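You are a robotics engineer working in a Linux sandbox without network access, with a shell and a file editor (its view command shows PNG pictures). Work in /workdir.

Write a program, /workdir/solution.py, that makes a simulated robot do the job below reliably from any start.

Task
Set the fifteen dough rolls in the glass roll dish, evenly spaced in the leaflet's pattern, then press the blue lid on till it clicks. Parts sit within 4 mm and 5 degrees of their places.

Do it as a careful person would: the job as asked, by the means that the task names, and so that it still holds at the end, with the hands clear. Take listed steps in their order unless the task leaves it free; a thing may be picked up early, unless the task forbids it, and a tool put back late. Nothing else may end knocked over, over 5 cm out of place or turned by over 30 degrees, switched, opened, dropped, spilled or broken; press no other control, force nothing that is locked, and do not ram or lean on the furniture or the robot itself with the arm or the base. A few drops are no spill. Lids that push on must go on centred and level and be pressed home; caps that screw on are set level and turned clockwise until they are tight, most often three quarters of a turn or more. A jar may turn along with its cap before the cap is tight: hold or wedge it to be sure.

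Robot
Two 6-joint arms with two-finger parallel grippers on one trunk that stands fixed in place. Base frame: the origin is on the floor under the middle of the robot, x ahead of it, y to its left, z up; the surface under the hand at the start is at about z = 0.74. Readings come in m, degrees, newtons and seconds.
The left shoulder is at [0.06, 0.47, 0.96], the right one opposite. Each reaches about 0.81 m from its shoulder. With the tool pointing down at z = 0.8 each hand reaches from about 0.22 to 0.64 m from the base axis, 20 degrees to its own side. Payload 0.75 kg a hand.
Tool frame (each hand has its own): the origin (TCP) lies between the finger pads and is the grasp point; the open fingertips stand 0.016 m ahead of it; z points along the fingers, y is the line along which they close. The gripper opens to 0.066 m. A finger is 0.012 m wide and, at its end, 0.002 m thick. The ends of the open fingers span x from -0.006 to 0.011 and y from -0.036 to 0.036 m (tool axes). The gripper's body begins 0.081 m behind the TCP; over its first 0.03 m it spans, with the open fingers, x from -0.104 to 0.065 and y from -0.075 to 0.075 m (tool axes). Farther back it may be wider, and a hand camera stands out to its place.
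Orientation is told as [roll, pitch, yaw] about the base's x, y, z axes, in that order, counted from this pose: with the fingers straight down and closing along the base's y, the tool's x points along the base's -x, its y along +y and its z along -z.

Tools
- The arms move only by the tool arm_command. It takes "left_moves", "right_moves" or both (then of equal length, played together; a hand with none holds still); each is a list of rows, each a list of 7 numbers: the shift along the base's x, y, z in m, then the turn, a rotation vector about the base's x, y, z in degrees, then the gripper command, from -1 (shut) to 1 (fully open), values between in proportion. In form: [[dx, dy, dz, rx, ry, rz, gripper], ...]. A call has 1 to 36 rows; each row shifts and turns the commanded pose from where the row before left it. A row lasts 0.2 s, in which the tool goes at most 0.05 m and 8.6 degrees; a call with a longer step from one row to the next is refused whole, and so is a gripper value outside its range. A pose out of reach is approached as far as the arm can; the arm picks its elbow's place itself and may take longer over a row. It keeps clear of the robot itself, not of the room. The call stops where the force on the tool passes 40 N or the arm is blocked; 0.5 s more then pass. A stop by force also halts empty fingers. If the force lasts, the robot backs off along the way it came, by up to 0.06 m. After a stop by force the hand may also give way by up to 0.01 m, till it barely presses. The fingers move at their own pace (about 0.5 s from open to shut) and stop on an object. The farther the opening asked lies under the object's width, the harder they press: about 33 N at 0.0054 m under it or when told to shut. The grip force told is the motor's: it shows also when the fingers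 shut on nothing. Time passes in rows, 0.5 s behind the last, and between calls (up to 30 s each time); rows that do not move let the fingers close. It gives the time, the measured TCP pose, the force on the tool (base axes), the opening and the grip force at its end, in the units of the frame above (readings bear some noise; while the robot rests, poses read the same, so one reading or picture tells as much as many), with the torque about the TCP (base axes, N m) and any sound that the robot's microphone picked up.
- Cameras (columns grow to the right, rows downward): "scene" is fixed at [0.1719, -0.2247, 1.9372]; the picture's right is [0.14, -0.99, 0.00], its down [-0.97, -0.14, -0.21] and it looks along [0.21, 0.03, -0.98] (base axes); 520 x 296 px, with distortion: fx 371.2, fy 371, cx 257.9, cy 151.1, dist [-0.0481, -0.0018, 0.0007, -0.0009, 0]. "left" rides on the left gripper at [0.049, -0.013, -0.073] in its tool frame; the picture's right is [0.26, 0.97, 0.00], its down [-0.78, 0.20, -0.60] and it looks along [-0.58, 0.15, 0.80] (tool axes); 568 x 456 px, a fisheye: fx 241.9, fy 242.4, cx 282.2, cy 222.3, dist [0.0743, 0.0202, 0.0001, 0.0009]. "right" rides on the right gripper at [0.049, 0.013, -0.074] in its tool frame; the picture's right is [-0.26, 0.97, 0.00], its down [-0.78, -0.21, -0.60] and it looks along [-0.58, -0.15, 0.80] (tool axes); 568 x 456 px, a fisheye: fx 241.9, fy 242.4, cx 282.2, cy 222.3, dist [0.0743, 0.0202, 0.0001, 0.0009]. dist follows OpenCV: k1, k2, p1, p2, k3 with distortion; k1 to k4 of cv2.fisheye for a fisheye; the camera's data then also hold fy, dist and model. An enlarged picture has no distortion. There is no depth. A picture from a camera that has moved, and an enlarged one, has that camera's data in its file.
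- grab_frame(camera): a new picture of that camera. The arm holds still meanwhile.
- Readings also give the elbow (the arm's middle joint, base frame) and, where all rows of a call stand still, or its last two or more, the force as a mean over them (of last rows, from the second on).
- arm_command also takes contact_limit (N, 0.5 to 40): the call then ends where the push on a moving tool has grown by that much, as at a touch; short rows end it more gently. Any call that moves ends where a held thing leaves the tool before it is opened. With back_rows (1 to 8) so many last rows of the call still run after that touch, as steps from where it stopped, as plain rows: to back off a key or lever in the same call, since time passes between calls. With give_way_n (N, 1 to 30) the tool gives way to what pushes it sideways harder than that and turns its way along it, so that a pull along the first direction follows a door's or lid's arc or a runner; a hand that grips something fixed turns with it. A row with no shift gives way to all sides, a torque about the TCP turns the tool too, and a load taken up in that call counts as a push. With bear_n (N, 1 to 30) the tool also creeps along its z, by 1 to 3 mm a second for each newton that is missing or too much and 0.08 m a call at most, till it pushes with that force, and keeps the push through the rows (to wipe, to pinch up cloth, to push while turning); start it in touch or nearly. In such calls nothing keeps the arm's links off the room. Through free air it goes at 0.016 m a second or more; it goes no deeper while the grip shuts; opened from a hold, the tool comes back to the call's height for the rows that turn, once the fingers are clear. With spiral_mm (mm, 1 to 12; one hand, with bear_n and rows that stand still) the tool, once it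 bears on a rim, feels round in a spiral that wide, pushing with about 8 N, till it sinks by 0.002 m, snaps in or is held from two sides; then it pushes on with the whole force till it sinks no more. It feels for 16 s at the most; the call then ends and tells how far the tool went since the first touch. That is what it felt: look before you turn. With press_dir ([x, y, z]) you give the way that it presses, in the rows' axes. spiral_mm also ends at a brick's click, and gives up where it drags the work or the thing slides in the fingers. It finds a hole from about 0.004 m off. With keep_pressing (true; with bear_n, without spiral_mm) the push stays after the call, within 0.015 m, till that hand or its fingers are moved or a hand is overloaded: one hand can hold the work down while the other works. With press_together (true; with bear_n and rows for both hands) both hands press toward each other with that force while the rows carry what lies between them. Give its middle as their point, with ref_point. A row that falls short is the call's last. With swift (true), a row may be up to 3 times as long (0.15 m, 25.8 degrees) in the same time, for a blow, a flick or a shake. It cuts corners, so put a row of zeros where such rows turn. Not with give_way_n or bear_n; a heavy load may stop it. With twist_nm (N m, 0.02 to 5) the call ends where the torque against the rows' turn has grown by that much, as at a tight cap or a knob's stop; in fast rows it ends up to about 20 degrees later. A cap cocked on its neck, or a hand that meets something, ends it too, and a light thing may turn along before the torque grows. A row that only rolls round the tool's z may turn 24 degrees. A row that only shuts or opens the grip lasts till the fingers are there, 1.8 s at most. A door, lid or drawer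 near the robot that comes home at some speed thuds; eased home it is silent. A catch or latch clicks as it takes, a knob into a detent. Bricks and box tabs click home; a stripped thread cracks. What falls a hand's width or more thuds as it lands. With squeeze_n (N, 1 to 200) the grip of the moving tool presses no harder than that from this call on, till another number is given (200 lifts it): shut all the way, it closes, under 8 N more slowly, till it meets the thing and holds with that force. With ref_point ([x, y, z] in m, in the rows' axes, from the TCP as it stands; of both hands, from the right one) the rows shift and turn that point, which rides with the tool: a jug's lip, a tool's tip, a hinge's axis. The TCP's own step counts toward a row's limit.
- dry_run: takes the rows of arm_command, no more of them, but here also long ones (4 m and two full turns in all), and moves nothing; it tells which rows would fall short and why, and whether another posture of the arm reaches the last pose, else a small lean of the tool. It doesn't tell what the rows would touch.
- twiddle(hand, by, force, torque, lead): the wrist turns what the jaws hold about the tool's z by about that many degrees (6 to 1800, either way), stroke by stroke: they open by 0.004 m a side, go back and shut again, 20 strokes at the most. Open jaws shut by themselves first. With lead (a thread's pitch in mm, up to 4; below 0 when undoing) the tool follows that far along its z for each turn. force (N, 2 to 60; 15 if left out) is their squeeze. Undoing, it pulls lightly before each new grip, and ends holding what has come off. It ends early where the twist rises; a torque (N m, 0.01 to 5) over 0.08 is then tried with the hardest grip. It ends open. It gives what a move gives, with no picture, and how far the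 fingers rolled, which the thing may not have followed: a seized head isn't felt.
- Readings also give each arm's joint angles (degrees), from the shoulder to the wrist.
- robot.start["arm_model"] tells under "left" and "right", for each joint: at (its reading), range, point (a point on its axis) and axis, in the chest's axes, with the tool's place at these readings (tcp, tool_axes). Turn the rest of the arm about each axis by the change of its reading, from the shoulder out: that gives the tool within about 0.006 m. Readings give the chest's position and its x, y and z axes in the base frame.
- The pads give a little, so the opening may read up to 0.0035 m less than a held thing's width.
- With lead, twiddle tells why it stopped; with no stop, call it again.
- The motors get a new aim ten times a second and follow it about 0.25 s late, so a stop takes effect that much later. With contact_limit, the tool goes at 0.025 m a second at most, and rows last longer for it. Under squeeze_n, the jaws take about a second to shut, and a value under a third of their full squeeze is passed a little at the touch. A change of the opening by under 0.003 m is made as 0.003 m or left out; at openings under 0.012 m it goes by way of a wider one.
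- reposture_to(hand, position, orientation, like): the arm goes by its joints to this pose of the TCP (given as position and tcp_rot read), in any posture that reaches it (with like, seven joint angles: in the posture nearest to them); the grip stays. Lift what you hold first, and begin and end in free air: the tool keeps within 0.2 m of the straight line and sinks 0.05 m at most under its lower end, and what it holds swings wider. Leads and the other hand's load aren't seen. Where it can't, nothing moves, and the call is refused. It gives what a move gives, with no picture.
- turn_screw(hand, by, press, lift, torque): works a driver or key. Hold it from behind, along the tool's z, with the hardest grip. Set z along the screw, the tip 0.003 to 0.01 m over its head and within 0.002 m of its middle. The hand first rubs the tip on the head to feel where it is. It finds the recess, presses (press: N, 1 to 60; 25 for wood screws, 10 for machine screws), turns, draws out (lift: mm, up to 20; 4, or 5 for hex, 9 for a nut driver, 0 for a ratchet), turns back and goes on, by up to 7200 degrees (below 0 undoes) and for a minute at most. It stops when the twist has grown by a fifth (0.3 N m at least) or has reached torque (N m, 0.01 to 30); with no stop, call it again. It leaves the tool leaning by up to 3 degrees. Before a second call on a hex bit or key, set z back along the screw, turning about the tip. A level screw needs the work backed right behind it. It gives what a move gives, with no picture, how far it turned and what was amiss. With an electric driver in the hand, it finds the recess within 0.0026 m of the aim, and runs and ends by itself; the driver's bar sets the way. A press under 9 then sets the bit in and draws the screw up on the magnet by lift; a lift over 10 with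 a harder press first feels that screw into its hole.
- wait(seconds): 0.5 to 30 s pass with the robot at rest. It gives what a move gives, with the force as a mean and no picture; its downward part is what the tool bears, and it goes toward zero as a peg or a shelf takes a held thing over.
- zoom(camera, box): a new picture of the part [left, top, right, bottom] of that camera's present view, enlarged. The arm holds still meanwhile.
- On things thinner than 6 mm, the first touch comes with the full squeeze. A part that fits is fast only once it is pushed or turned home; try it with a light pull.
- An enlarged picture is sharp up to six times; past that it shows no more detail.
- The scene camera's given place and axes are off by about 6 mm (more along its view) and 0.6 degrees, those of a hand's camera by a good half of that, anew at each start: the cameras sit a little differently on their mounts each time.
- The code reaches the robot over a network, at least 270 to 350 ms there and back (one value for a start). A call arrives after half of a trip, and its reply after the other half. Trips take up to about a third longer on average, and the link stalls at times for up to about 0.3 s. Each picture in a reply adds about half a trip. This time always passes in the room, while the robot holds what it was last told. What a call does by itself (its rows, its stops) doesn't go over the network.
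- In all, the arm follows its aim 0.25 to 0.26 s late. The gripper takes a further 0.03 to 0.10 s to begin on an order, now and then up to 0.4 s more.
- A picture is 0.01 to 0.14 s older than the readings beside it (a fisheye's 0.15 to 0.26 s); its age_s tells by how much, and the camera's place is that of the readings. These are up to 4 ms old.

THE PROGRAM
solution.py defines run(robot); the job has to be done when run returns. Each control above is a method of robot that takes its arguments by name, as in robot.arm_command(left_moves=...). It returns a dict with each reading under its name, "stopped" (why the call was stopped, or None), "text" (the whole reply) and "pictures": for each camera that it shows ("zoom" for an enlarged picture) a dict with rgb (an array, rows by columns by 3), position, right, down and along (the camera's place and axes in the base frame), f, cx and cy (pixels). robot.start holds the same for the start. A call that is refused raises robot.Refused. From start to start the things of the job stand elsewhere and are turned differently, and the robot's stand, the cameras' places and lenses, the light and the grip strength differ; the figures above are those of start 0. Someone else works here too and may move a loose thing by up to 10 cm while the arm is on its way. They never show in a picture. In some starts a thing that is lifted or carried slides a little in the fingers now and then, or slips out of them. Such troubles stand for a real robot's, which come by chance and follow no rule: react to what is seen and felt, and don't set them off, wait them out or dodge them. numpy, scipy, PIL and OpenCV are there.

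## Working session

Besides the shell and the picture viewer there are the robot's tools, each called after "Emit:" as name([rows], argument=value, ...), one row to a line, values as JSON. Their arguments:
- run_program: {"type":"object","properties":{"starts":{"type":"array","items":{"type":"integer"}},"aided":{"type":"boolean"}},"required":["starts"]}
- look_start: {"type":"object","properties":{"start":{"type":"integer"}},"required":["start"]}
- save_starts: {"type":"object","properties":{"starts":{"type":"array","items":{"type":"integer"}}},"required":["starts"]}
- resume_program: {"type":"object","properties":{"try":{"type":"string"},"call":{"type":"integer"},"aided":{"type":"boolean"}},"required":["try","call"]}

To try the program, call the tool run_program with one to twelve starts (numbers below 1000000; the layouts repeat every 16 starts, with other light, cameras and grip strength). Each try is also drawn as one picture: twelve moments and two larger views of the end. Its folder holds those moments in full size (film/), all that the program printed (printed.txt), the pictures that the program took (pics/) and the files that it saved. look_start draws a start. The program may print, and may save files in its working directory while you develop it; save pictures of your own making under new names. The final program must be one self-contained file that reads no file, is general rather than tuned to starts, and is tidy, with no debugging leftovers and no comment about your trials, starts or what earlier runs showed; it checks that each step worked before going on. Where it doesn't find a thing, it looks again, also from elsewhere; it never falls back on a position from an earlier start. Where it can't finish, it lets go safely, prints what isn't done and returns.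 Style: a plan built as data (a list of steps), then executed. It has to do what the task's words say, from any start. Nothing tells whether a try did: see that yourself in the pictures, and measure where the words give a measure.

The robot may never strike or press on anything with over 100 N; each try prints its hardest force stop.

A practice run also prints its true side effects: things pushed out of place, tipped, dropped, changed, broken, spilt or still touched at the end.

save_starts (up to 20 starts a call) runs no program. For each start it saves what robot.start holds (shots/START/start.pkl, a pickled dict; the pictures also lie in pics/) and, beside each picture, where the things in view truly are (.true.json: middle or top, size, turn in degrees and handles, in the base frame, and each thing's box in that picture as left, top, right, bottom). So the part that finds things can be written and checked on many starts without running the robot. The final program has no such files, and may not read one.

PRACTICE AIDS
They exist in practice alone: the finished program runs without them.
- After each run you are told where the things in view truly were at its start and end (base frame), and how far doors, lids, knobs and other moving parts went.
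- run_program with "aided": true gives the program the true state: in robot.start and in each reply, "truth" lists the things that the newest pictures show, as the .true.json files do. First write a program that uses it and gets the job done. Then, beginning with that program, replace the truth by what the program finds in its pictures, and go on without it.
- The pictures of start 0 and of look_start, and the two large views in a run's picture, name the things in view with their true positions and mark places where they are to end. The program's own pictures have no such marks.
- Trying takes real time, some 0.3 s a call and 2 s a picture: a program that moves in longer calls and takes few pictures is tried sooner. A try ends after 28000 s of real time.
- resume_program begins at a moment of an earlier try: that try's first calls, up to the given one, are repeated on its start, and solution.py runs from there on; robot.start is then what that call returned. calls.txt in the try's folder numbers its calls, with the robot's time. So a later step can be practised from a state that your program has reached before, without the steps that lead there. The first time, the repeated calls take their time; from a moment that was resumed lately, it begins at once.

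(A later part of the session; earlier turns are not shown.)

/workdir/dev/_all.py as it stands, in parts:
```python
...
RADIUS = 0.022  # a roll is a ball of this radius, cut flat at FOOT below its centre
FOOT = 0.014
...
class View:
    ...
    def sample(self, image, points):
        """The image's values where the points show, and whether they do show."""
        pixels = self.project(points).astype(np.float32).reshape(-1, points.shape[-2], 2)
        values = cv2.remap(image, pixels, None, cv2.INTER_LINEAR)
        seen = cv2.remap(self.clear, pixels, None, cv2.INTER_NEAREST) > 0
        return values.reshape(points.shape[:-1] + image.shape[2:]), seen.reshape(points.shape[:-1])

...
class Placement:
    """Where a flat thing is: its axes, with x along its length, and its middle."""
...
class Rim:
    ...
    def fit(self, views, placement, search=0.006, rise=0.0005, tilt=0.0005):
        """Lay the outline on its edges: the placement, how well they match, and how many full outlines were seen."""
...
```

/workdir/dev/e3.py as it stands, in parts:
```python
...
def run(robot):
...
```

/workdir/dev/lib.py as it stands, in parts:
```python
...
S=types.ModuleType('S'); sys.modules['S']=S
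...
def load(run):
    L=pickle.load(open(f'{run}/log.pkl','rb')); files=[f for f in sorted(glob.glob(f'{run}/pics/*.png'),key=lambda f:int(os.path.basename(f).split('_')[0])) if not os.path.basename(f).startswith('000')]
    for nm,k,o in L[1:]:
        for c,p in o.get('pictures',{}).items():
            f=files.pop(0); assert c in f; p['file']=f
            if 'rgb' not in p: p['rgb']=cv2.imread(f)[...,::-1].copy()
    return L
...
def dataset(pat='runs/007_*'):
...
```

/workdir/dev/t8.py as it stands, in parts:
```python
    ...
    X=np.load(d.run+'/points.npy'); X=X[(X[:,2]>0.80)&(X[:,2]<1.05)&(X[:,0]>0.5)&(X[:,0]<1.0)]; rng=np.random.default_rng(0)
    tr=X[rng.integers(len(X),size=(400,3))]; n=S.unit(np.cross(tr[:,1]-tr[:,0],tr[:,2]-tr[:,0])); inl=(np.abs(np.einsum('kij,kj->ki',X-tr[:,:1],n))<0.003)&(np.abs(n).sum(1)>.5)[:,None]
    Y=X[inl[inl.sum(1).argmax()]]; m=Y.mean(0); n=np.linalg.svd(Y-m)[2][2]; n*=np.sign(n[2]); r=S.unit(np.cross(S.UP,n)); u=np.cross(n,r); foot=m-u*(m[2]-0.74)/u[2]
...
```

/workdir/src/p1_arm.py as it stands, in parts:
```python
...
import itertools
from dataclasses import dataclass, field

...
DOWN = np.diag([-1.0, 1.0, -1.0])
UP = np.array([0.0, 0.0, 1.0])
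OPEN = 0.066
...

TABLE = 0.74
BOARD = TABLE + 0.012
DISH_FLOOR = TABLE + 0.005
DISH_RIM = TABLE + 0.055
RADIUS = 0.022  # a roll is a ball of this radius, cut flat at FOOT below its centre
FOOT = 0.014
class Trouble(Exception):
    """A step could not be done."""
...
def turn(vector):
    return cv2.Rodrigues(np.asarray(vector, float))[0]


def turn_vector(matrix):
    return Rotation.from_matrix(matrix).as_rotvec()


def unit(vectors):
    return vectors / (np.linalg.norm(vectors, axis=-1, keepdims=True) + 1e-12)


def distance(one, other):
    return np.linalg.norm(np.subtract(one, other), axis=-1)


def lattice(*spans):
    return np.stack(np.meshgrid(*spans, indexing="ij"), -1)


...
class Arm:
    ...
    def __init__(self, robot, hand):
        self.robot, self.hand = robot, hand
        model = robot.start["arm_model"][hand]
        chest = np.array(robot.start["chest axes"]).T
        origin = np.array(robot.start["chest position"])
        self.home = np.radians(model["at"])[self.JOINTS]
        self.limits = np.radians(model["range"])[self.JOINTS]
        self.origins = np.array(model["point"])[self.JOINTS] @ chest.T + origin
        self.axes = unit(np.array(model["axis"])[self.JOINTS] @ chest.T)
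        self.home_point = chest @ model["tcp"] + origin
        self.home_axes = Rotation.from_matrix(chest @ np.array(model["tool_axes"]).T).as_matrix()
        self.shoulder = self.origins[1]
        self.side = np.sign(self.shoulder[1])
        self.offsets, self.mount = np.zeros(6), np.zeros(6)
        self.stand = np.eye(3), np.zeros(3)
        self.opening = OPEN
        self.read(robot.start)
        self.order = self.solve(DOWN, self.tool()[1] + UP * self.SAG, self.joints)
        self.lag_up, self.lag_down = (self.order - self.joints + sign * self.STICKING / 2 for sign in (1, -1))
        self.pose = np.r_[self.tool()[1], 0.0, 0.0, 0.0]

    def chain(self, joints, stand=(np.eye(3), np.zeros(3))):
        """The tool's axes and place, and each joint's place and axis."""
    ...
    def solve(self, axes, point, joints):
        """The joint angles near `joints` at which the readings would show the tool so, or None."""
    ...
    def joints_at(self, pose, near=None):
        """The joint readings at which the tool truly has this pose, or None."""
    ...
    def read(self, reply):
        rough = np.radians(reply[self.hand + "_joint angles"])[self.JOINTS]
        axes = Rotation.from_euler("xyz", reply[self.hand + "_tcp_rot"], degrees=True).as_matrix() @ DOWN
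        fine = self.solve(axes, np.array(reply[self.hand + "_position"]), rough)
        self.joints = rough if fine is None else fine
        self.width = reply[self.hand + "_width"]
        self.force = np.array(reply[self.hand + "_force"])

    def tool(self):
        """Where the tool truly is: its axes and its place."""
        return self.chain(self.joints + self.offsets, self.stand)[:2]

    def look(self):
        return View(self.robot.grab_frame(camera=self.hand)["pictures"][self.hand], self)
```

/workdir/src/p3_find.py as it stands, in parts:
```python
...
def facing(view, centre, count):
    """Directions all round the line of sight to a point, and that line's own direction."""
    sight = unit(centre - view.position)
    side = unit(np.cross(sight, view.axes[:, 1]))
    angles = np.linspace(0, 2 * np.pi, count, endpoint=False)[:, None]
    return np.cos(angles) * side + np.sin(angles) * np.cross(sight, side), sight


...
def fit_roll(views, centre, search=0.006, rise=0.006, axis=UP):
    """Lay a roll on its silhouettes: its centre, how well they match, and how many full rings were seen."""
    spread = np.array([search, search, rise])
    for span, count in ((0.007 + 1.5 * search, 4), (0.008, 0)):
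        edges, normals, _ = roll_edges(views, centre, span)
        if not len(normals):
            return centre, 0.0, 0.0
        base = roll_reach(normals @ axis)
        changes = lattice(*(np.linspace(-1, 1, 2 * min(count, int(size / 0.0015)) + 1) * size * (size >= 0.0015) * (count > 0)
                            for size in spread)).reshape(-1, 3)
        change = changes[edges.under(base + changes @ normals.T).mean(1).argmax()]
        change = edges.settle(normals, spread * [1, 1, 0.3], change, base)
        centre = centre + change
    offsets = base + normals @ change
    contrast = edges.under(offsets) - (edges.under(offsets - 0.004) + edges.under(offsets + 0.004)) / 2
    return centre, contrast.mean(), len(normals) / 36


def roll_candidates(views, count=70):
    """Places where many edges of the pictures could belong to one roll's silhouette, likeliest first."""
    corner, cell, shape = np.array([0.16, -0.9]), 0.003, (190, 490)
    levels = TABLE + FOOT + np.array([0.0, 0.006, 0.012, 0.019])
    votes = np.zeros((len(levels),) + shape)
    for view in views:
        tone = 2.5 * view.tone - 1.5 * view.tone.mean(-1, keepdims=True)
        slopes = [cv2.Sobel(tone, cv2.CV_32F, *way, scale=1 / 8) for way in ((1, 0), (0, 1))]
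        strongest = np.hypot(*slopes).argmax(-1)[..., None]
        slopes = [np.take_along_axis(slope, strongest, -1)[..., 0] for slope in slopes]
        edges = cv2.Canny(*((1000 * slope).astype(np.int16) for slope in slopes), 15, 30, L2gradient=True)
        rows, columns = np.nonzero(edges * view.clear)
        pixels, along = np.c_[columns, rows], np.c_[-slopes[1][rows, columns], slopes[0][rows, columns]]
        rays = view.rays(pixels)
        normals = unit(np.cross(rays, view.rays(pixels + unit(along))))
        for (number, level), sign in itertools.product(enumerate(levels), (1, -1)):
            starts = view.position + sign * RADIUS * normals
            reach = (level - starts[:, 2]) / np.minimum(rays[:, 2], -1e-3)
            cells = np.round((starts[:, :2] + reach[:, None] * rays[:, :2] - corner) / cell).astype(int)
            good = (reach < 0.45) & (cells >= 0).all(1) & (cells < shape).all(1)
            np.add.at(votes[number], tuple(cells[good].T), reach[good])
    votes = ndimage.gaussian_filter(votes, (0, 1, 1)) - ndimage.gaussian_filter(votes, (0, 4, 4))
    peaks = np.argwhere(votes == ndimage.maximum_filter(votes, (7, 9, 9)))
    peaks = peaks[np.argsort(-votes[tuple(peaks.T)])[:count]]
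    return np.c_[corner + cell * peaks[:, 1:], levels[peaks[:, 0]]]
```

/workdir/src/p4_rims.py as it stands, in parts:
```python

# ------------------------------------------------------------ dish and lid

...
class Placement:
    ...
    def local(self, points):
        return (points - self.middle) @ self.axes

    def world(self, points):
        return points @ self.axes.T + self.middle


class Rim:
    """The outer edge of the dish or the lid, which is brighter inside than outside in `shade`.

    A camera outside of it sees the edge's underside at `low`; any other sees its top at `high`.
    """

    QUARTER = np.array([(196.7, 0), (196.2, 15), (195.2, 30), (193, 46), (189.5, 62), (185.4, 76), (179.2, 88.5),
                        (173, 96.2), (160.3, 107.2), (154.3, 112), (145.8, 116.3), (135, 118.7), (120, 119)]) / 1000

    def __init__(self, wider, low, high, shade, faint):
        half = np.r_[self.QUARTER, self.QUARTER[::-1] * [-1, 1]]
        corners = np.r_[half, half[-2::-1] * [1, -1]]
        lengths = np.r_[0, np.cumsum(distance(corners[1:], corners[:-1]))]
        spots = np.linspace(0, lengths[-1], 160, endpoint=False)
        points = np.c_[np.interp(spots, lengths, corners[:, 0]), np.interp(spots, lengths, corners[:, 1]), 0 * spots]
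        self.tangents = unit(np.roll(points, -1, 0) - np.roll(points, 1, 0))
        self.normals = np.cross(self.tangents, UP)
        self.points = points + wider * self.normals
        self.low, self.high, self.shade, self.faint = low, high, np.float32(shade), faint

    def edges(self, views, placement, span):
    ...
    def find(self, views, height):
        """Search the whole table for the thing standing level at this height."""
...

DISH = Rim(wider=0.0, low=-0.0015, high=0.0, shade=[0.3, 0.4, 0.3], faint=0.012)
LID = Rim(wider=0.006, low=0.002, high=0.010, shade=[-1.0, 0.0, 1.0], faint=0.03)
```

View /workdir/view/a.png

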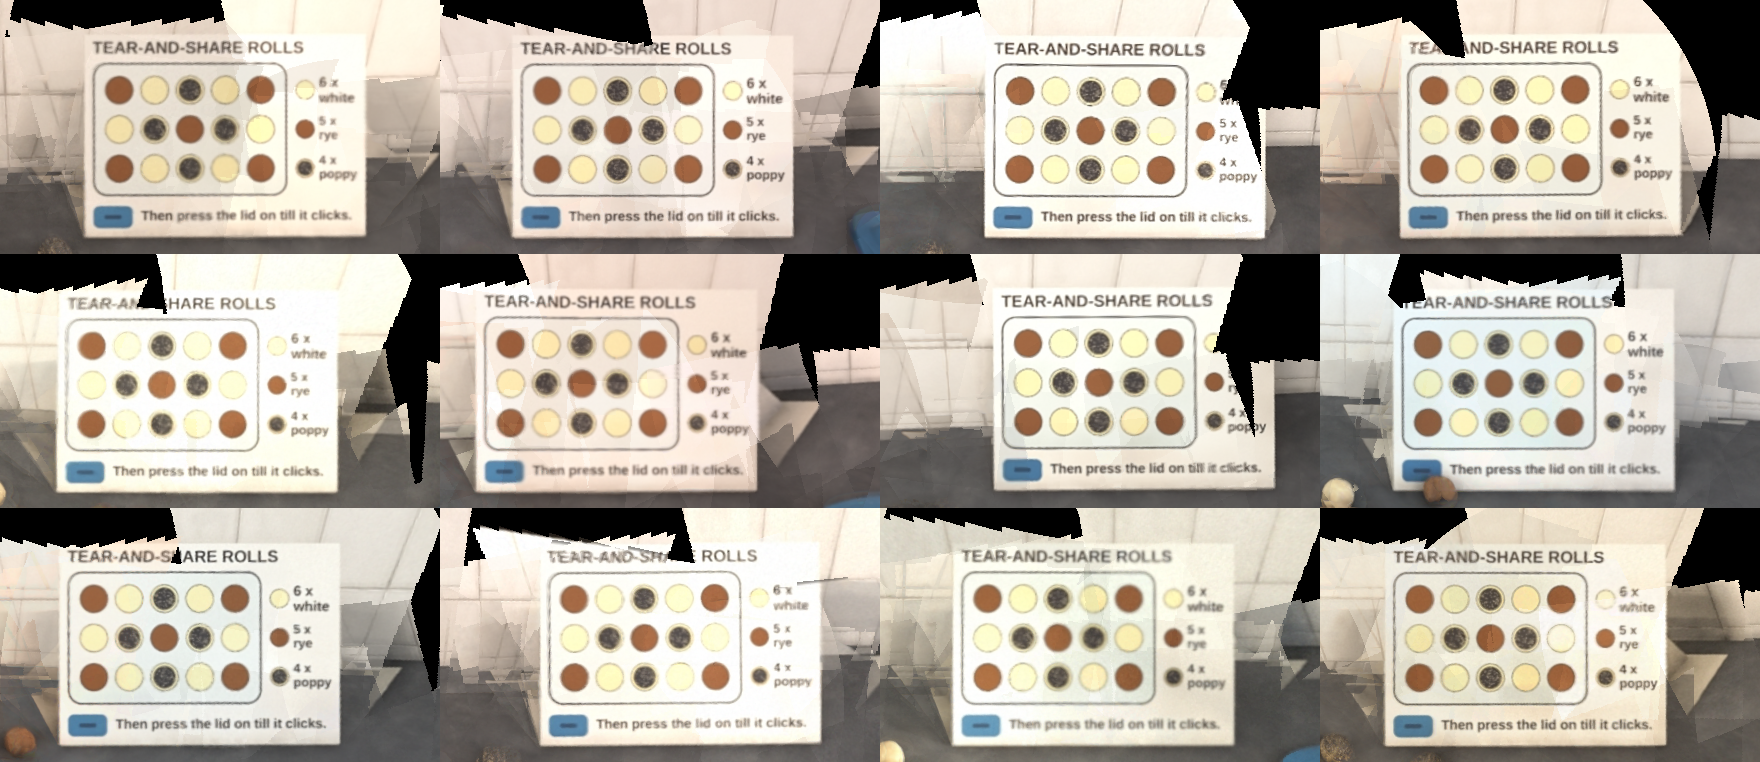

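View /workdir/view/b.png

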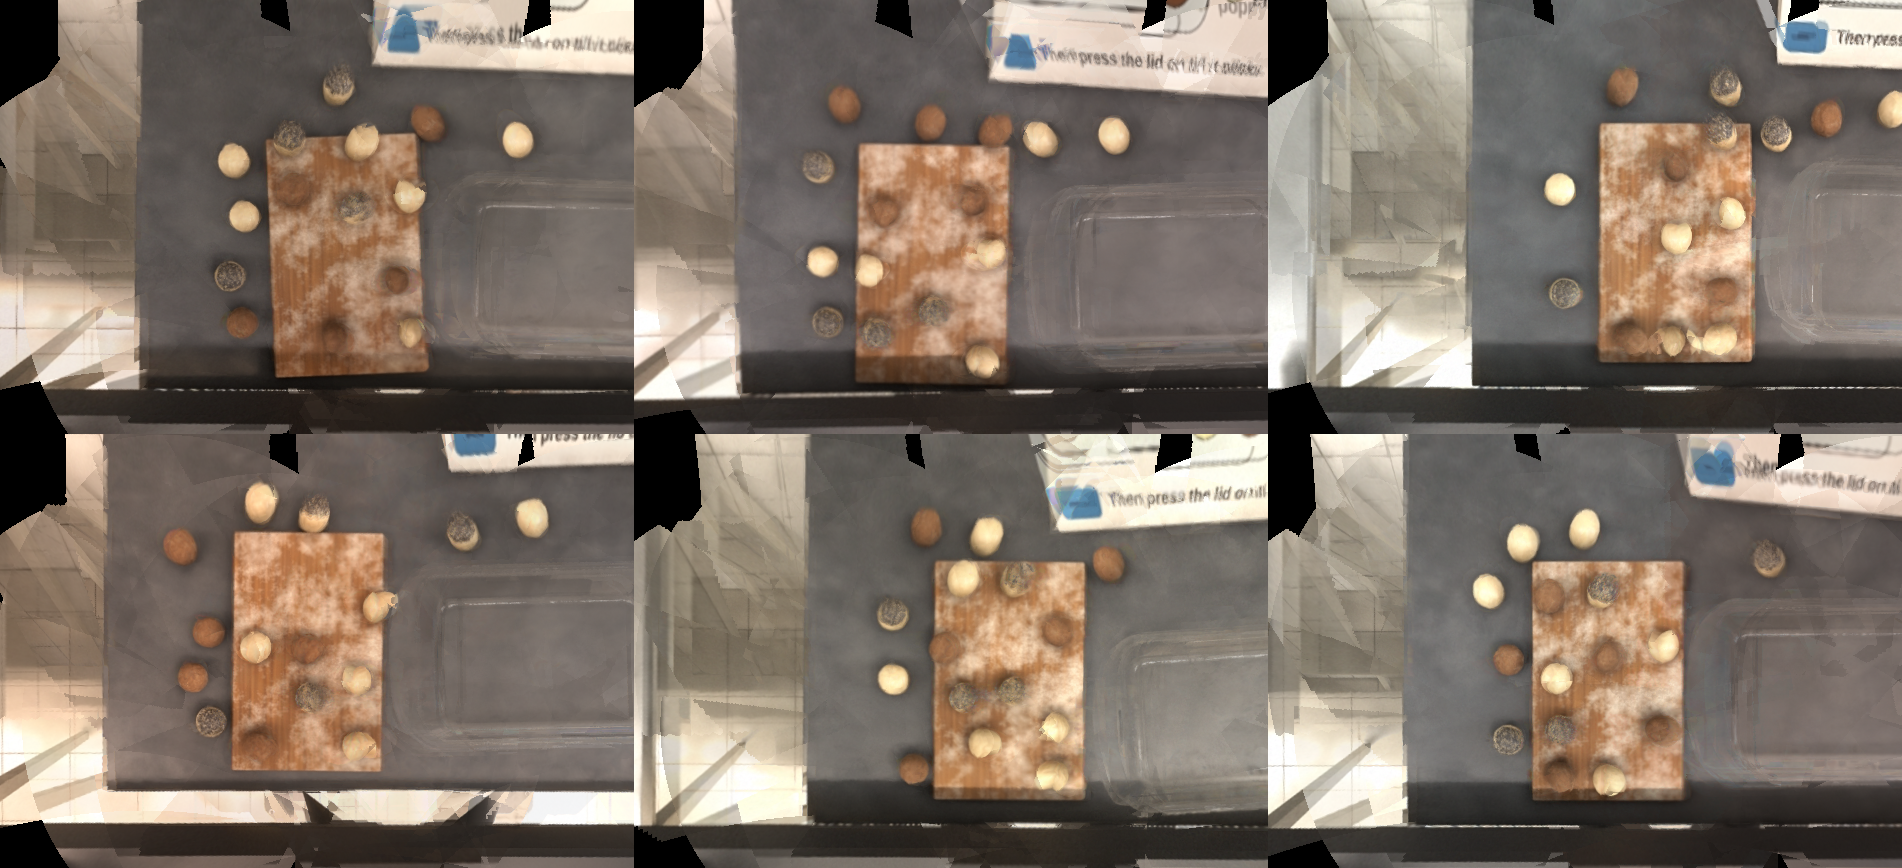

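```bash
cd /workdir && python3 - <<'E'
import re
s=open('src/p1_arm.py').read()
s=s.replace('''        self.pose = np.r_[self.tool()[1], 0.0, 0.0, 0.0]
''','')
s=s.replace('''    def look(self):
''','''    def pose(self):
        axes, point = self.tool()
        lean = unit(np.cross(axes[:, 2], UP)) * np.arccos(np.clip(-axes[2, 2], -1, 1))
        spin, rough = turn_vector(turn(-lean) @ axes @ DOWN)[2], self.side * (self.joints[5] - self.joints[0])
        return np.r_[point, lean[:2], spin + 2 * np.pi * np.round((rough - spin) / (2 * np.pi))]

    def send(self, orders, **options):
        """Play commanded joint angles as rows, and learn from how the joints trail them."""
        before = self.joints
        for first in range(0, len(orders), 36):
            path = [self.chain(order)[:2] for order in [self.order] + orders[first:first + 36]]
            rows = [np.r_[end - start, np.degrees(turn_vector(after @ axes.T)), 2 * self.opening / OPEN - 1]
                    for (axes, start), (after, end) in zip(path, path[1:])]
            reply = self.robot.arm_command(**{self.hand + "_moves": np.round(rows, 6).tolist()}, **options)
            self.read(reply)
            self.order = orders[first + len(rows) - 1]
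            if reply["stopped"]:
                self.order = self.joints + (self.lag_up + self.lag_down) / 2
                raise Trouble(f"the {self.hand} arm was stopped: {reply['stopped']}")
        lag, moved = self.order - self.joints, self.joints - before
        rose, fell = moved > np.radians(0.12), moved < -np.radians(0.12)
        self.lag_up = np.where(rose, lag, np.where(fell, lag + self.STICKING, np.maximum(self.lag_up, lag)))
        self.lag_down = np.where(fell, lag, np.where(rose, lag - self.STICKING, np.minimum(self.lag_down, lag)))
        return reply

    def lag_toward(self, way, lag):
        """How far each command must lead its joint for the joint to go this way; still joints keep `lag`."""
        return np.where(np.abs(way) < np.radians(0.02), lag, np.where(way > 0, self.lag_up, self.lag_down))

    def move(self, *poses, pace=0.03, rest=1):
        """Go through the poses on straight lines; `pace` is the mean length of a row."""
        start, joints, lag, orders = self.pose(), self.joints, self.order - self.joints, []
        for pose in poses:
            change = pose - start
            count = int(max(np.linalg.norm(change[:3]) / pace, np.linalg.norm(change[3:]) / np.radians(5.5))) + 2
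            for part in np.arange(1, count + 1) / count:
                ahead = self.joints_at(start + change * (part - 0.05 * np.sin(2 * np.pi * part)), joints)
                if ahead is None:
                    raise Trouble(f"the {self.hand} hand cannot reach {np.round(pose[:3], 3)}")
                lag = lag + np.clip(self.lag_toward(ahead - joints, lag) - lag, -0.012, 0.012)
                joints, orders = ahead, orders + [ahead + lag]
            start = pose
        self.send(orders + orders[-1:] * rest)

    def trim(self, point, across=0.0007, upright=0.001, tries=9):
        """Nudge the tool against its friction till it is at the point; only the first nudges may go down."""
        for attempt in range(tries):
            _, now, origins, axes = self.chain(self.joints + self.offsets, self.stand)
            error = point - now
            error[2] *= abs(error[2]) > upright and (error[2] > 0 or attempt < 3)
            if np.linalg.norm(error[:2]) < across and not error[2]:
                break
            way = np.zeros(6)
            way[self.TRIM_JOINTS] = np.linalg.solve(np.cross(axes, now - origins)[self.TRIM_JOINTS].T, error)
            self.send([self.joints + way + self.lag_toward(way, self.order - self.joints)] * 3)
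        if distance(point, self.tool()[1]) > 0.004 + max(across, upright):
            raise Trouble(f"the {self.hand} hand does not get to {np.round(point, 3)}")

    def set_fingers(self, opening, **options):
        self.opening = opening
        self.send([self.order] * 2, **options)

    def look(self):
''')
s=s.replace('''TABLE = 0.74
BOARD = TABLE + 0.012
DISH_FLOOR = TABLE + 0.005
DISH_RIM = TABLE + 0.055
''','''TABLE = 0.74
BOARD_TOP = TABLE + 0.012
DISH_RIM = TABLE + 0.055
DISH_DEPTH = 0.05
''')
s=s.replace('from dataclasses import dataclass, field','from dataclasses import dataclass')
open('src/p1_arm.py','w').write(s)
s=open('src/p2_view.py').read().replace('BOARD','BOARD_TOP'); open('src/p2_view.py','w').write(s)
s=open('src/p3_find.py').read()
s=s.replace('''    spread = np.array([search, search, rise])
    for span, count in ((0.007 + 1.5 * search, 4), (0.008, 0)):
''','''    spread = np.array([search, search, rise])
    grid = lattice(*(np.linspace(-size, size, 9) if size > 0.0015 else [0.0] for size in spread)).reshape(-1, 3)
    for span, changes in ((0.007 + 1.5 * search, grid), (0.008, np.zeros((1, 3)))):
''')
s=re.sub(r"        changes = lattice\(\*\(np.linspace\(-1, 1, 2.*?\n.*?\n","",s)
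open('src/p3_find.py','w').write(s)
s=open('src/p4_rims.py').read()
s=s.replace('''    QUARTER = np.array([(196.7, 0), (196.2, 15), (195.2, 30), (193, 46), (189.5, 62), (185.4, 76), (179.2, 88.5),
                        (173, 96.2), (160.3, 107.2), (154.3, 112), (145.8, 116.3), (135, 118.7), (120, 119)]) / 1000

    def __init__(self, wider, low, high, shade, faint):
        half = np.r_[self.QUARTER, self.QUARTER[::-1] * [-1, 1]]
''','''    def __init__(self, quarter, wider, low, high, shade, faint):
        half = np.r_[quarter, quarter[::-1] * [-1, 1]]
''')
s=s.replace('''"""The outer edge of the dish or the lid, which''','''"""The outer edge of the board, the dish or the lid, which''')
s=s.replace('''        self.points = points + wider * self.normals
''','''        self.points = points + wider * self.normals
        self.half = self.points.max(0)[:2]
''')
s=s[:s.index('DISH = Rim(')]+'''BOARD_QUARTER = np.array([(178.5, 0), (178.5, 113)]) / 1000
DISH_QUARTER = np.array([(196.7, 0), (196.2, 15), (195.2, 30), (193, 46), (189.5, 62), (185.4, 76), (179.2, 88.5),
                         (173, 96.2), (160.3, 107.2), (154.3, 112), (145.8, 116.3), (135, 118.7), (120, 119)]) / 1000
BOARD = Rim(BOARD_QUARTER, wider=0.0, low=-0.012, high=0.0, shade=[1.0, 0.0, -1.0], faint=0.03)
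DISH = Rim(DISH_QUARTER, wider=0.0, low=-0.0015, high=0.0, shade=[0.3, 0.4, 0.3], faint=0.012)
LID = Rim(DISH_QUARTER, wider=0.006, low=0.002, high=0.010, shade=[-1.0, 0.0, 1.0], faint=0.03)
'''
s=s.replace('# ------------------------------------------------------------ dish and lid','# ----------------------------------------------------- board, dish and lid')
open('src/p4_rims.py','w').write(s)
E
cat > dev/t10.py <<'E'
import sys,time; sys.path.insert(0,'dev')
from lib import *
DS=dataset()
print(np.degrees(DS[0].arms['left'].limits).T, np.degrees(DS[0].arms['right'].limits).T)
for d in DS:
    t=time.time(); P,s,n=S.BOARD.find(d.V[:20],S.BOARD_TOP); print(d.run[-7:],P.middle,'%.1f %.2f %.1f'%(np.degrees(P.yaw),s,n),np.degrees(P.axes[2,:2]).round(2),'%.1fs'%(time.time()-t),
      [(t['kind'][0],t['tilt'],(np.abs(P.local(t['p'])[:2])-S.BOARD.half).max().round(4),round(t['c'][2],3)) for t in d.T if abs((np.abs(P.local(t['p'])[:2])-S.BOARD.half).max())<0.014])
E
python3 dev/t10.py; sed -n '/def fit_roll/,/return centre, contrast/p' src/p3_find.py
```

```text
[[-175. -104.    2. -175. -105. -175.]
 [ 175.   70.  178.  175.  126.  175.]] [[-175. -104.    2. -175. -105. -175.]
 [ 175.   70.  178.  175.  126.  175.]]
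start32 [0.3656 0.0824 0.7537] 2.4 0.56 7.3 [0.08 0.03] 0.9s [('p', 0, np.float64(-0.0079), np.float64(0.766)), ('w', 0, np.float64(-0.0137), np.float64(0.766))]
start33 [0.3535 0.1534 0.7539] 179.1 0.57 6.8 [-0.01 -0.04] 0.8s []
start34 [ 0.3847 -0.0106  0.7534] -0.1 0.65 7.7 [ 0.2  -0.01] 0.8s []
start37 [0.4241 0.139  0.7537] -0.5 0.60 7.0 [0.12 0.  ] 0.8s [('w', 0, np.float64(-0.0127), np.float64(0.766))]
start38 [0.3803 0.0381 0.7544] -0.3 0.58 7.9 [0.03 0.12] 0.8s [('r', 0, np.float64(-0.0134), np.float64(0.766))]
start39 [0.3794 0.0916 0.7546] 0.1 0.62 7.0 [0.16 0.18] 0.7s []
start40 [ 0.3798 -0.0128  0.7549] -0.3 0.66 7.6 [ 0.19 -0.09] 0.8s []
start41 [0.3848 0.1938 0.7527] 0.6 0.56 6.5 [ 0.1  -0.06] 0.8s []
start42 [0.3806 0.1402 0.7545] 0.1 0.55 7.0 [0.11 0.09] 0.8s []
start43 [0.3831 0.0908 0.7541] 0.2 0.54 7.6 [0.17 0.13] 0.8s []
start44 [0.3644 0.1906 0.753 ] 1.1 0.57 6.5 [0.1  0.04] 0.8s []
start45 [0.3277 0.1378 0.7523] -0.0 0.53 6.3 [-0.02  0.04] 1.0s []
def fit_roll(views, centre, search=0.006, rise=0.006, axis=UP):
    """Lay a roll on its silhouettes: its centre, how well they match, and how many full rings were seen."""
    spread = np.array([search, search, rise])
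    grid = lattice(*(np.linspace(-size, size, 9) if size > 0.0015 else [0.0] for size in spread)).reshape(-1, 3)
    for span, changes in ((0.007 + 1.5 * search, grid), (0.008, np.zeros((1, 3)))):
        edges, normals, _ = roll_edges(views, centre, span)
        if not len(normals):
            return centre, 0.0, 0.0
        base = roll_reach(normals @ axis)
        change = changes[edges.under(base + changes @ normals.T).mean(1).argmax()]
        change = edges.settle(normals, spread * [1, 1, 0.3], change, base)
        centre = centre + change
    offsets = base + normals @ change
    contrast = edges.under(offsets) - (edges.under(offsets - 0.004) + edges.under(offsets + 0.004)) / 2
    return centre, contrast.mean(), len(normals) / 36
```

```bash
cd /workdir && sed -i 's/(178.5, 0), (178.5, 113)/(180, 0), (180, 115)/' src/p4_rims.py && python3 dev/t10.py | cut -c1-90; cat dev/t3.py | head -50
```

```text
[[-175. -104.    2. -175. -105. -175.]
 [ 175.   70.  178.  175.  126.  175.]] [[-175. -104.    2. -175. -105. -175.]
 [ 175.   70.  178.  175.  126.  175.]]
start32 [0.3672 0.0808 0.7541] 2.2 0.47 7.3 [ 0.   -0.14] 1.1s [('p', 0, np.float64(-0.011
start33 [0.3544 0.1556 0.7533] -1.0 0.47 6.8 [-0.04  0.02] 1.0s []
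start34 [ 0.3863 -0.0109  0.7543] -0.0 0.57 7.7 [-0.06 -0.09] 1.0s []
start37 [0.425  0.1424 0.7527] -0.8 0.47 6.9 [-0.  -0.1] 1.0s [('w', 0, np.float64(-0.0117
start38 [0.3807 0.035  0.7525] -0.3 0.44 7.9 [-0.04  0.1 ] 0.9s [('r', 0, np.float64(-0.01
start39 [0.3801 0.0897 0.7535] 0.1 0.51 7.0 [0.06 0.02] 0.9s []
start40 [ 0.3805 -0.0155  0.7532] -0.3 0.52 7.6 [ 0.02 -0.03] 0.9s []
start41 [0.3858 0.1966 0.7528] 0.5 0.46 6.5 [ 0.02 -0.01] 1.0s [('w', 0, np.float64(-0.013
start42 [0.381  0.1379 0.7534] 0.1 0.47 7.0 [0.   0.07] 1.0s []
start43 [0.3839 0.0879 0.7527] 0.3 0.42 7.5 [0.02 0.13] 1.0s []
start44 [0.3652 0.1924 0.7519] 0.9 0.47 6.4 [-0.02 -0.02] 1.0s []
start45 [0.327  0.1391 0.7503] 0.2 0.40 6.2 [ 0.05 -0.11] 1.0s []
import sys,time; sys.path.insert(0,'dev')
from lib import *
from scipy import ndimage
DS=dataset()
def make(variant,boost=1.5,g0=0.03,k=2.0):
  def roll_edges(views, centre, span=0.012):
    RADIUS=S.RADIUS
    steps = RADIUS + np.arange(-span, span + 0.004, 0.0005)
    normals, strengths, numbers = [np.zeros((0, 3))], [np.zeros((0, len(steps)))], []
    for number, view in enumerate(views):
        tip = RADIUS / S.distance(centre, view.position)
        if not 0.05 < tip < 0.5: continue
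        round_it, sight = S.facing(view, centre, 36)
        outward = round_it * np.sqrt(1 - tip ** 2) - tip * sight
        slopes, seen = view.slopes(view.tone, np.tile(centre, (36, 1)), outward, steps)
        shown = seen[:, np.abs(steps - RADIUS) < 0.003].all(1)
        if shown.sum() >= 10:
            size = np.linalg.norm((1+boost) * slopes - boost * slopes.mean(-1, keepdims=True), axis=-1)
            size = ndimage.gaussian_filter1d(size[shown], 1.0, axis=1)
            if variant==0: E=size / (size.max(1, keepdims=True) + g0)
            else:
                beyond=ndimage.uniform_filter1d(size,7,axis=1,mode='nearest')[:,np.minimum(np.arange(len(steps))+9,len(steps)-1)]
                peak=size/(ndimage.maximum_filter1d(size,9 if variant==1 else 13,axis=1)+1e-6)
                E=peak*size/(size+k*beyond+g0)
            strengths.append(E); normals.append(outward[shown]); numbers += [number] * shown.sum()
    return S.Edges(np.vstack(strengths), steps), np.vstack(normals), np.array(numbers, int)
  return roll_edges
for args in [(0,),(1,),(1,1.5,0.03,4),(2,1.5,0.03,4),(2,3,0.04,4),(2,3,0.04,8),(2,5,0.06,4)]:
    S.roll_edges=make(*args); rng=np.random.default_rng(0); M={};O={};Fs=[]
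    for d in DS:
        for t in d.T:
            if t['tilt']: continue
            key=t['kind'][0]+('b' if t['c'][2]>0.76 else 't')
            c,s,n=S.fit_roll(d.V[:20],t['p']+rng.uniform(-.004,.004,3)); M.setdefault(key,[]).append(np.r_[(c-t['p'])*1000,s])
            for v in d.V:
                w=t['p']-v.position
                if np.linalg.norm(w)<0.26 and S.unit(w)[2]<-0.7:
                    c,s,n=S.fit_roll([v],t['p']+rng.uniform(-.005,.005,3)*[1,1,0],0.008,0.0005)
                    if n>0.7:
                        O.setdefault(key,[]).append(np.r_[(c-t['p'])*1000,s])
                        q=t['p']+np.r_[rng.uniform(-.1,.1,2),0]
                        if min(S.distance(q,u['p']) for u in d.T)>0.04:
                            c,s,n=S.fit_roll([v],q,0.008,0.0005)
                            if n>0.7: Fs.append(s)
    print(args,'false',np.percentile(Fs,[50,95,99,100]).round(2))
    for key in sorted(M):
        m=np.array(M[key]);o=np.array(O[key]); print('  ',key,'multi xy',np.percentile(np.hypot(m[:,0],m[:,1]),[50,100]).round(1),'z',np.percentile(m[:,2],[0,50,100]).round(1),'s',m[:,3].min().round(2),'| single',len(o),np.percentile(np.hypot(o[:,0],o[:,1]),[50,95,100]).round(1),'s',np.percentile(o[:,3],[0,5,50]).round(2))
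```

```bash
cd /workdir && cat > dev/t11.py <<'E'
import sys,time; sys.path.insert(0,'dev')
from lib import *
DS=dataset()[:6]; P0=[S.BOARD.find(d.V[:20],S.BOARD_TOP)[0] for d in DS]
for a in (176,177,178,179):
  for b in (110,111,112,113):
    R=S.Rim(np.array([(a,0),(a,b)])/1000,0,-0.012,0,[1,0,-1],0.03); o=[R.fit(d.V[:20],S.Placement(p.axes,np.r_[p.middle[:2],0.752]),0.004,0.002,0.003) for d,p in zip(DS,P0)]
    print(a,b,np.mean([x[1] for x in o]).round(3),np.mean([x[0].middle[2] for x in o]).round(4),end=' | ')
  print()
E
python3 dev/t11.py
```

```text
176 110 0.452 0.7524 | 176 111 0.512 0.753 | 176 112 0.55 0.7532 | 176 113 0.547 0.7534 | 
177 110 0.467 0.7527 | 177 111 0.527 0.7532 | 177 112 0.566 0.7534 | 177 113 0.565 0.7537 | 
178 110 0.489 0.7535 | 178 111 0.552 0.7536 | 178 112 0.589 0.7537 | 178 113 0.585 0.754 | 
179 110 0.518 0.7537 | 179 111 0.578 0.7536 | 179 112 0.616 0.7536 | 179 113 0.611 0.7538 | 
```

```bash
cd /workdir && sed -i 's/for a in (176,177,178,179)/for a in (179,180,181,182)/; s/for b in (110,111,112,113)/for b in (112,112.5,113)/' dev/t11.py && python3 dev/t11.py
```

```text
179 112 0.616 0.7536 | 179 112.5 0.62 0.7537 | 179 113 0.611 0.7538 | 
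180 112 0.633 0.7531 | 180 112.5 0.637 0.7531 | 180 113 0.628 0.7531 | 
181 112 0.627 0.7523 | 181 112.5 0.632 0.7523 | 181 113 0.623 0.7522 | 
182 112 0.6 0.7517 | 182 112.5 0.603 0.7516 | 182 113 0.594 0.7514 | 
```

```bash
cd /workdir && sed -i 's/(180, 0), (180, 115)/(180.5, 0), (180.5, 112.5)/' src/p4_rims.py && sed -i 's/np.array(\[0.0, 0.006, 0.012, 0.019\])/np.array([0.0, 0.006, 0.012, 0.019, 0.026])/' src/p3_find.py && cat > src/p5_scene.py <<'E'


# ----------------------------------------------------------------- leaflet

GRID = lattice(np.arange(-2, 3), np.arange(-1, 2), [0]).reshape(-1, 3)
PITCH_ON_LEAFLET = np.array([0.0531, 0.0589, 0.0])
PITCH_IN_DISH = np.array([0.058, 0.064, 0.0])


def beside_box(points, half, corner=0.0):
    """How far points lie outside of a rectangle with round corners, seen from above."""
    beyond = np.abs(points[..., :2]) - half + corner
    return distance(np.maximum(beyond, 0), 0) + np.minimum(beyond.max(-1), 0) - corner


def leaflet_plane(points):
    """The plane in which most of the points above the back of the table lie."""
    points = points[np.all((points > [0.5, -0.8, 0.8]) & (points < [1.0, 0.5, 1.05]), axis=1)]
    if len(points) < 20:
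        raise Trouble("the leaflet was not seen")
    triples = points[np.random.default_rng(0).integers(len(points), size=(400, 3))]
    normals = unit(np.cross(triples[:, 1] - triples[:, 0], triples[:, 2] - triples[:, 0]))
    near = np.abs(np.einsum("kij,kj->ki", points - triples[:, :1], normals)) < 0.003
    points = points[near[np.argmax(near.sum(1) * (np.abs(normals[:, 0]) > 0.5))]]
    normal = np.linalg.svd(points - points.mean(0), full_matrices=False)[2][2]
    normal *= -np.sign(normal[0])
    right = unit(np.cross(UP, normal))
    return Placement(np.c_[right, np.cross(normal, right), normal], points.mean(0))


def read_leaflet(views, points):
    """The leaflet's placement, at the middle of its drawing, and the kind that it shows at each GRID place."""
    plane, cell = leaflet_plane(points), 0.0015
    sheet = plane.world(lattice(np.arange(-250, 251) * cell, np.arange(-200, 201) * cell, [0])[:, :, 0])
    total, weight = 0.0, 1e-6
    for view in views:
        tone, seen = view.sample(view.tone, sheet)
        sight = view.position - sheet
        worth = (seen * np.maximum(unit(sight) @ plane.axes[:, 2], 0) / distance(sight, 0))[..., None] ** 4
        total, weight = total + tone * worth, weight + worth
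    picture = np.float32(total / weight)

    def from_discs(spots):
        return distance(spots[..., None, :], GRID * PITCH_ON_LEAFLET)

    spots = lattice(np.arange(-105, 106) * cell, np.arange(-75, 76) * cell, [0])[:, :, 0]
    lines = np.minimum(np.abs(beside_box(spots, [0.145, 0.099], 0.03)), np.abs(from_discs(spots).min(-1) - 0.02))
    ink = np.tanh((cv2.GaussianBlur(picture[..., 2], (0, 0), 3) - picture[..., 2]) / 0.05)
    match = cv2.matchTemplate(ink, np.float32(np.exp(-(lines / 0.002) ** 2)), cv2.TM_CCOEFF_NORMED)
    if match.max() < 0.3:
        raise Trouble("the leaflet's drawing was not made out")
    row, column = np.unravel_index(match.argmax(), match.shape)
    drawing, kinds = picture[row:row + spots.shape[0], column:column + spots.shape[1]], []
    for gaps in np.moveaxis(from_discs(spots), -1, 0):
        red, green, _ = np.median(drawing[gaps < 0.012], 0) - np.median(drawing[np.abs(gaps - 0.028) < 0.003], 0)
        kinds.append("white" if green > -0.3 else "rye" if red - green > 0.2 else "poppy")
    return Placement(plane.axes, sheet[row + 105, column + 75]), kinds


# ------------------------------------------------------------------- scene

# Brightness, red over green, green over blue (all against the grey table) and speckle.
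LOOKS = {"white": [(0.69, 0.05, 0.19, 0.02)], "rye": [(0.06, 0.26, 0.26, 0.02)], "poppy": [(0.10, 0.06, 0.09, 0.10)]}
LOOKS_SPREAD = np.array([0.15, 0.05, 0.05, 0.025])


def appearance(views, centre):
    """How a roll at this centre looks, in the terms of LOOKS, in the views that show it best."""
    table = lattice(np.arange(0.22, 0.66, 0.01), np.arange(-0.7, 0.4, 0.01), [TABLE])[:, :, 0]
    looks = []
    for view in sorted(views, key=lambda view: distance(centre, view.position) - unit(view.position - centre)[2]):
        disc = centre + facing(view, centre, 24)[0] * np.linspace(0.004, 0.018, 6)[:, None, None]
        tone, seen = view.sample(view.tone, disc)
        if seen.mean() > 0.6 and len(looks) < 3:
            ground, shown = view.sample(view.tone, table)
            ground = ground[shown & (distance(table, view.position) < 0.5)]
            greyest = np.argsort(np.ptp(ground, axis=1))[:len(ground) // 2 + 1]
            red, green, blue = tone[seen].mean(0) - np.median(ground[greyest], axis=0)
            grain = 0.003 * view.focal[0] / distance(centre, view.position)
            speckle = np.abs(view.tone[..., 1] - cv2.GaussianBlur(view.tone[..., 1], (0, 0), grain))
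            looks.append([green, red - green, green - blue, view.sample(speckle, disc)[0][seen].mean()])
    return np.median(looks, axis=0) if looks else np.full(4, 9.0)


def unlikeness(look, kind):
    return distance((look - np.array(LOOKS[kind])) / LOOKS_SPREAD, 0).min()


@dataclass(eq=False)
class Roll:
    kind: str
    centre: np.ndarray


class Scene:
    """All that lies on the table, as found in a set of views."""

    DISH_OPENING = [0.159, 0.1075]
    STAND_FRONT, STAND_TOP = 0.18, 0.833

    def __init__(self, views, points):
        self.leaflet, self.pattern = read_leaflet(views, points)
        self.board = self.located("board", BOARD.find(views, BOARD_TOP))
        self.dish = self.located("dish", DISH.find(views, DISH_RIM))
        self.lid = self.located("lid", LID.find(views, TABLE))
        self.rolls = []

    @staticmethod
    def located(name, fit):
        if fit[1] < 0.4 or fit[2] < 0.2:
            raise Trouble(f"the {name} was not found")
        return fit[0]

    def find_rolls(self, views):
        """Take the best round things for the rolls, with as many of each kind as the pattern has."""
        self.rolls, found = [], []
        fits = [fit_roll(views, centre) for centre in roll_candidates(views, 45)]
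        for centre, match, rings in sorted(fits, key=lambda fit: -fit[1] * min(fit[2], 3)):
            if match > 0.12 and rings > 1 and self.clearance(centre) > 0.014 and all(
                    distance(centre, other) > 0.035 for other, _, _ in found):
                found.append((centre, match, appearance(views, centre)))
        costs = np.array([[unlikeness(look, kind) - 10 * match for kind in self.pattern] for _, match, look in found])
        for row, column in zip(*linear_sum_assignment(np.minimum(costs, 4).reshape(-1, len(self.pattern)))):
            if costs[row, column] < 4:
                self.rolls.append(Roll(self.pattern[column], found[row][0]))

    def place(self, number):
        """Where the centre of the roll with this number in the pattern belongs; the leaflet's right is -y."""
        way = -np.sign(self.dish.axes[1, 0])
        return self.dish.world(way * GRID[number] * PITCH_IN_DISH + UP * (FOOT - DISH_DEPTH))

    def in_dish(self, points):
        return beside_box(self.dish.local(points), self.DISH_OPENING) < 0

    def ground(self, points):
        """The height of what a roll would stand on: the table, the board or the dish's floor."""
        sag = np.interp(points[..., 1], [self.dish.middle[1], self.board.middle[1]], [self.dish.middle[2] - DISH_RIM, 0])
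        floor = points[..., 2] - self.dish.local(points)[..., 2] - DISH_DEPTH
        on_board = beside_box(self.board.local(points), BOARD.half) < 0
        return np.select([self.in_dish(points), on_board], [floor, BOARD_TOP], TABLE + sag)

    def upright(self, roll):
        """Only on its flat foot does a roll lie so low."""
        return abs(roll.centre[2] - self.ground(roll.centre) - FOOT) < 0.0035

    def clearance(self, points, but=None):
        """How far points are from everything but one roll; the ground counts as 6 mm lower than it is."""
        def block(beside, above):
            return np.where((beside > 0) & (above > 0), np.hypot(beside, above), np.maximum(beside, above))

        board, dish, lid, card = (thing.local(points) for thing in (self.board, self.dish, self.lid, self.leaflet))
        hollow = 0.31 * np.minimum(dish[..., 2], 0) - beside_box(dish, self.DISH_OPENING, 0.032)
        gaps = [points[..., 2] - self.ground(points) + 0.006,
                block(beside_box(board, BOARD.half), board[..., 2] + 0.006),
                block(np.maximum(beside_box(dish, DISH.half, 0.06), hollow), dish[..., 2]),
                block(beside_box(lid, LID.half, 0.06), lid[..., 2] - 0.027),
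                block(beside_box(lid, [0.048, 0.007]), lid[..., 2] - 0.052),
                block(beside_box(card - [0.055, -0.16, 0], [0.215, 0.305]), card[..., 2] - 0.002),
                block(points[..., 0] - self.STAND_FRONT, points[..., 2] - self.STAND_TOP)]
        return np.min(gaps + [distance(points, roll.centre) - RADIUS for roll in self.rolls if roll is not but], axis=0)
E
cat > dev/t12.py <<'E'
import sys,time; sys.path.insert(0,'dev')
from lib import *
DS=dataset(); SC=[]
mt=cv2.matchTemplate
def spy(*a):
    m=mt(*a); k=np.unravel_index(m.argmax(),m.shape); q=m.copy(); q[max(0,k[0]-10):k[0]+10,max(0,k[1]-10):k[1]+10]=0; print('match %.2f/%.2f'%(m.max(),q.max()),end=' '); return m
cv2.matchTemplate=spy
for d in DS:
    t=time.time(); V=d.V[:20]; sc=S.Scene(V,np.load(d.run+'/points.npy')); sc.find_rolls(d.V); SC.append(sc)
    print(d.run[-7:],''.join(k[0] for k in sc.pattern),sc.leaflet.middle.round(3),len(sc.rolls),'%.0fs'%(time.time()-t))
    row=[]
    for r in sc.rolls:
        T=min(d.T,key=lambda t:S.distance(t['p'],r.centre)); e=S.distance(T['p'],r.centre); look=S.appearance(d.V,r.centre); u=sorted(S.unlikeness(look,k) for k in S.LOOKS)
        if e>0.003 or T['kind']!=r.kind or T['tilt'] or not sc.upright(r) or u[0]>2.5 or u[1]<3.5: print('    ',r.kind,T['kind'],T['tilt'],'%.1f mm'%(e*1000),'up',sc.upright(r),'h %.1f'%(1000*(r.centre[2]-sc.ground(r.centre)-S.FOOT)),look.round(2),np.round(u,1))
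        row.append(1000*(r.centre[2]-sc.ground(r.centre)-S.FOOT))
    print('     h',np.round(sorted(row),1))
pickle.dump([{k:(v.__dict__ if hasattr(v,'axes') else [r.__dict__ for r in v] if k=='rolls' else v) for k,v in s.__dict__.items()} for s in SC],open('dev/scenes.pkl','wb'))
E
python3 dev/t12.py
```

```text
match 0.42/0.27 start32 rwrwpwprpwpwrwr [ 0.736 -0.124  0.884] 15 5s
     poppy poppy 0 4.1 mm up False h 3.6 [0.15 0.08 0.11 0.09] [0.9 4.7 5.4]
     h [-0.7 -0.4 -0.3 -0.2 -0.   0.1  0.1  0.2  0.4  0.4  0.8  0.9  1.1  1.3  3.6]
match 0.45/0.30 start33 rwrwpwprpwpwrwr [ 0.709 -0.098  0.883] 15 5s
     rye rye 28 2.5 mm up False h 7.2 [0.04 0.27 0.27 0.02] [0.4 6.4 6.5]
     h [-0.9 -0.9 -0.7 -0.6 -0.2  0.2  0.3  0.6  0.6  0.7  0.7  1.   1.   1.   7.2]
match 0.46/0.30 start34 rwrwpwprpwpwrwr [ 0.738 -0.324  0.882] 15 5s
     h [-0.7 -0.3 -0.1 -0.  -0.   0.1  0.2  0.4  0.5  0.7  0.8  1.   1.1  1.3  1.9]
match 0.45/0.29 start37 rwrwpwprpwpwrwr [ 0.792 -0.226  0.883] 15 5s
     rye rye 163 1.3 mm up False h 8.7 [0.14 0.26 0.27 0.02] [0.6 5.8 6.2]
     poppy poppy 23 2.0 mm up False h 5.7 [0.35 0.09 0.16 0.08] [2.4 3.4 5. ]
     white white 0 12.7 mm up False h 9.8 [ 0.7  -0.01  0.18  0.03] [1.3 5.4 7.1]
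     h [-0.8 -0.7 -0.3 -0.1 -0.1 -0.  -0.   0.5  0.5  0.5  0.9  1.5  5.7  8.7  9.8]
match 0.41/0.27 start38 rwrwpwprpwpwrwr [ 0.702 -0.187  0.882] 15 5s
     h [-0.4 -0.   0.   0.   0.1  0.4  0.5  0.5  0.6  0.6  0.6  0.7  0.8  1.4  1.5]
match 0.43/0.28 start39 rwrwpwprpwpwrwr [ 0.731 -0.196  0.883] 15 5s
     h [-0.8 -0.4 -0.1  0.2  0.3  0.3  0.4  0.5  0.6  0.6  1.   1.   1.2  1.2  1.4]
match 0.44/0.29 start40 rwrwpwprpwpwrwr [ 0.735 -0.336  0.885] 15 5s
     h [-0.6 -0.4 -0.2 -0.   0.   0.   0.3  0.4  0.5  0.5  0.5  0.7  0.7  0.7  1. ]
match 0.41/0.27 start41 rwrwpwprpwpwrwr [0.714 0.006 0.884] 15 4s
     white white 26 2.6 mm up False h 7.8 [0.76 0.06 0.18 0.02] [0.6 5.6 6.4]
     rye rye 117 3.5 mm up False h 7.9 [0.07 0.26 0.25 0.02] [0.3 5.9 5.9]
     poppy poppy 0 3.1 mm up True h 2.7 [0.18 0.06 0.08 0.07] [1.2 4.6 5.9]
     h [-0.8 -0.3 -0.3 -0.   0.   0.   0.   0.1  0.2  0.5  0.9  0.9  2.7  7.8  7.9]
match 0.46/0.30 start42 rwrwpwprpwpwrwr [ 0.715 -0.133  0.884] 15 5s
     poppy poppy 0 4.1 mm up True h 3.3 [-0.01  0.07  0.11  0.09] [1.1 5.5 5.6]
     h [-1.  -0.4 -0.4 -0.4 -0.4 -0.2 -0.2  0.1  0.3  0.5  0.5  0.7  1.3  1.4  3.3]
match 0.35/0.24 start43 rwrwpwprpwpwrwr [ 0.71  -0.09   0.883] 15 5s
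     h [-0.8 -0.3 -0.3  0.2  0.2  0.2  0.2  0.4  0.4  0.4  0.5  0.5  0.9  0.9  1.6]
match 0.42/0.26 start44 rwrwpwprpwpwrwr [ 0.71  -0.111  0.882] 15 5s
     white white 0 3.5 mm up True h 3.3 [0.68 0.02 0.19 0.03] [0.6 5.2 6.4]
     rye rye 0 3.1 mm up True h -2.7 [0.01 0.25 0.26 0.02] [0.4 6.  6.2]
     h [-2.7 -1.2 -0.4 -0.3 -0.1 -0.1  0.1  0.1  0.3  0.5  0.6  0.8  1.   1.3  3.3]
match 0.48/0.31 start45 rwrwpwprpwpwrwr [ 0.665 -0.188  0.883] 15 5s
     h [-0.9 -0.6 -0.3 -0.2 -0.2 -0.   0.1  0.2  0.2  0.2  0.3  0.4  0.6  0.7  0.8]
```

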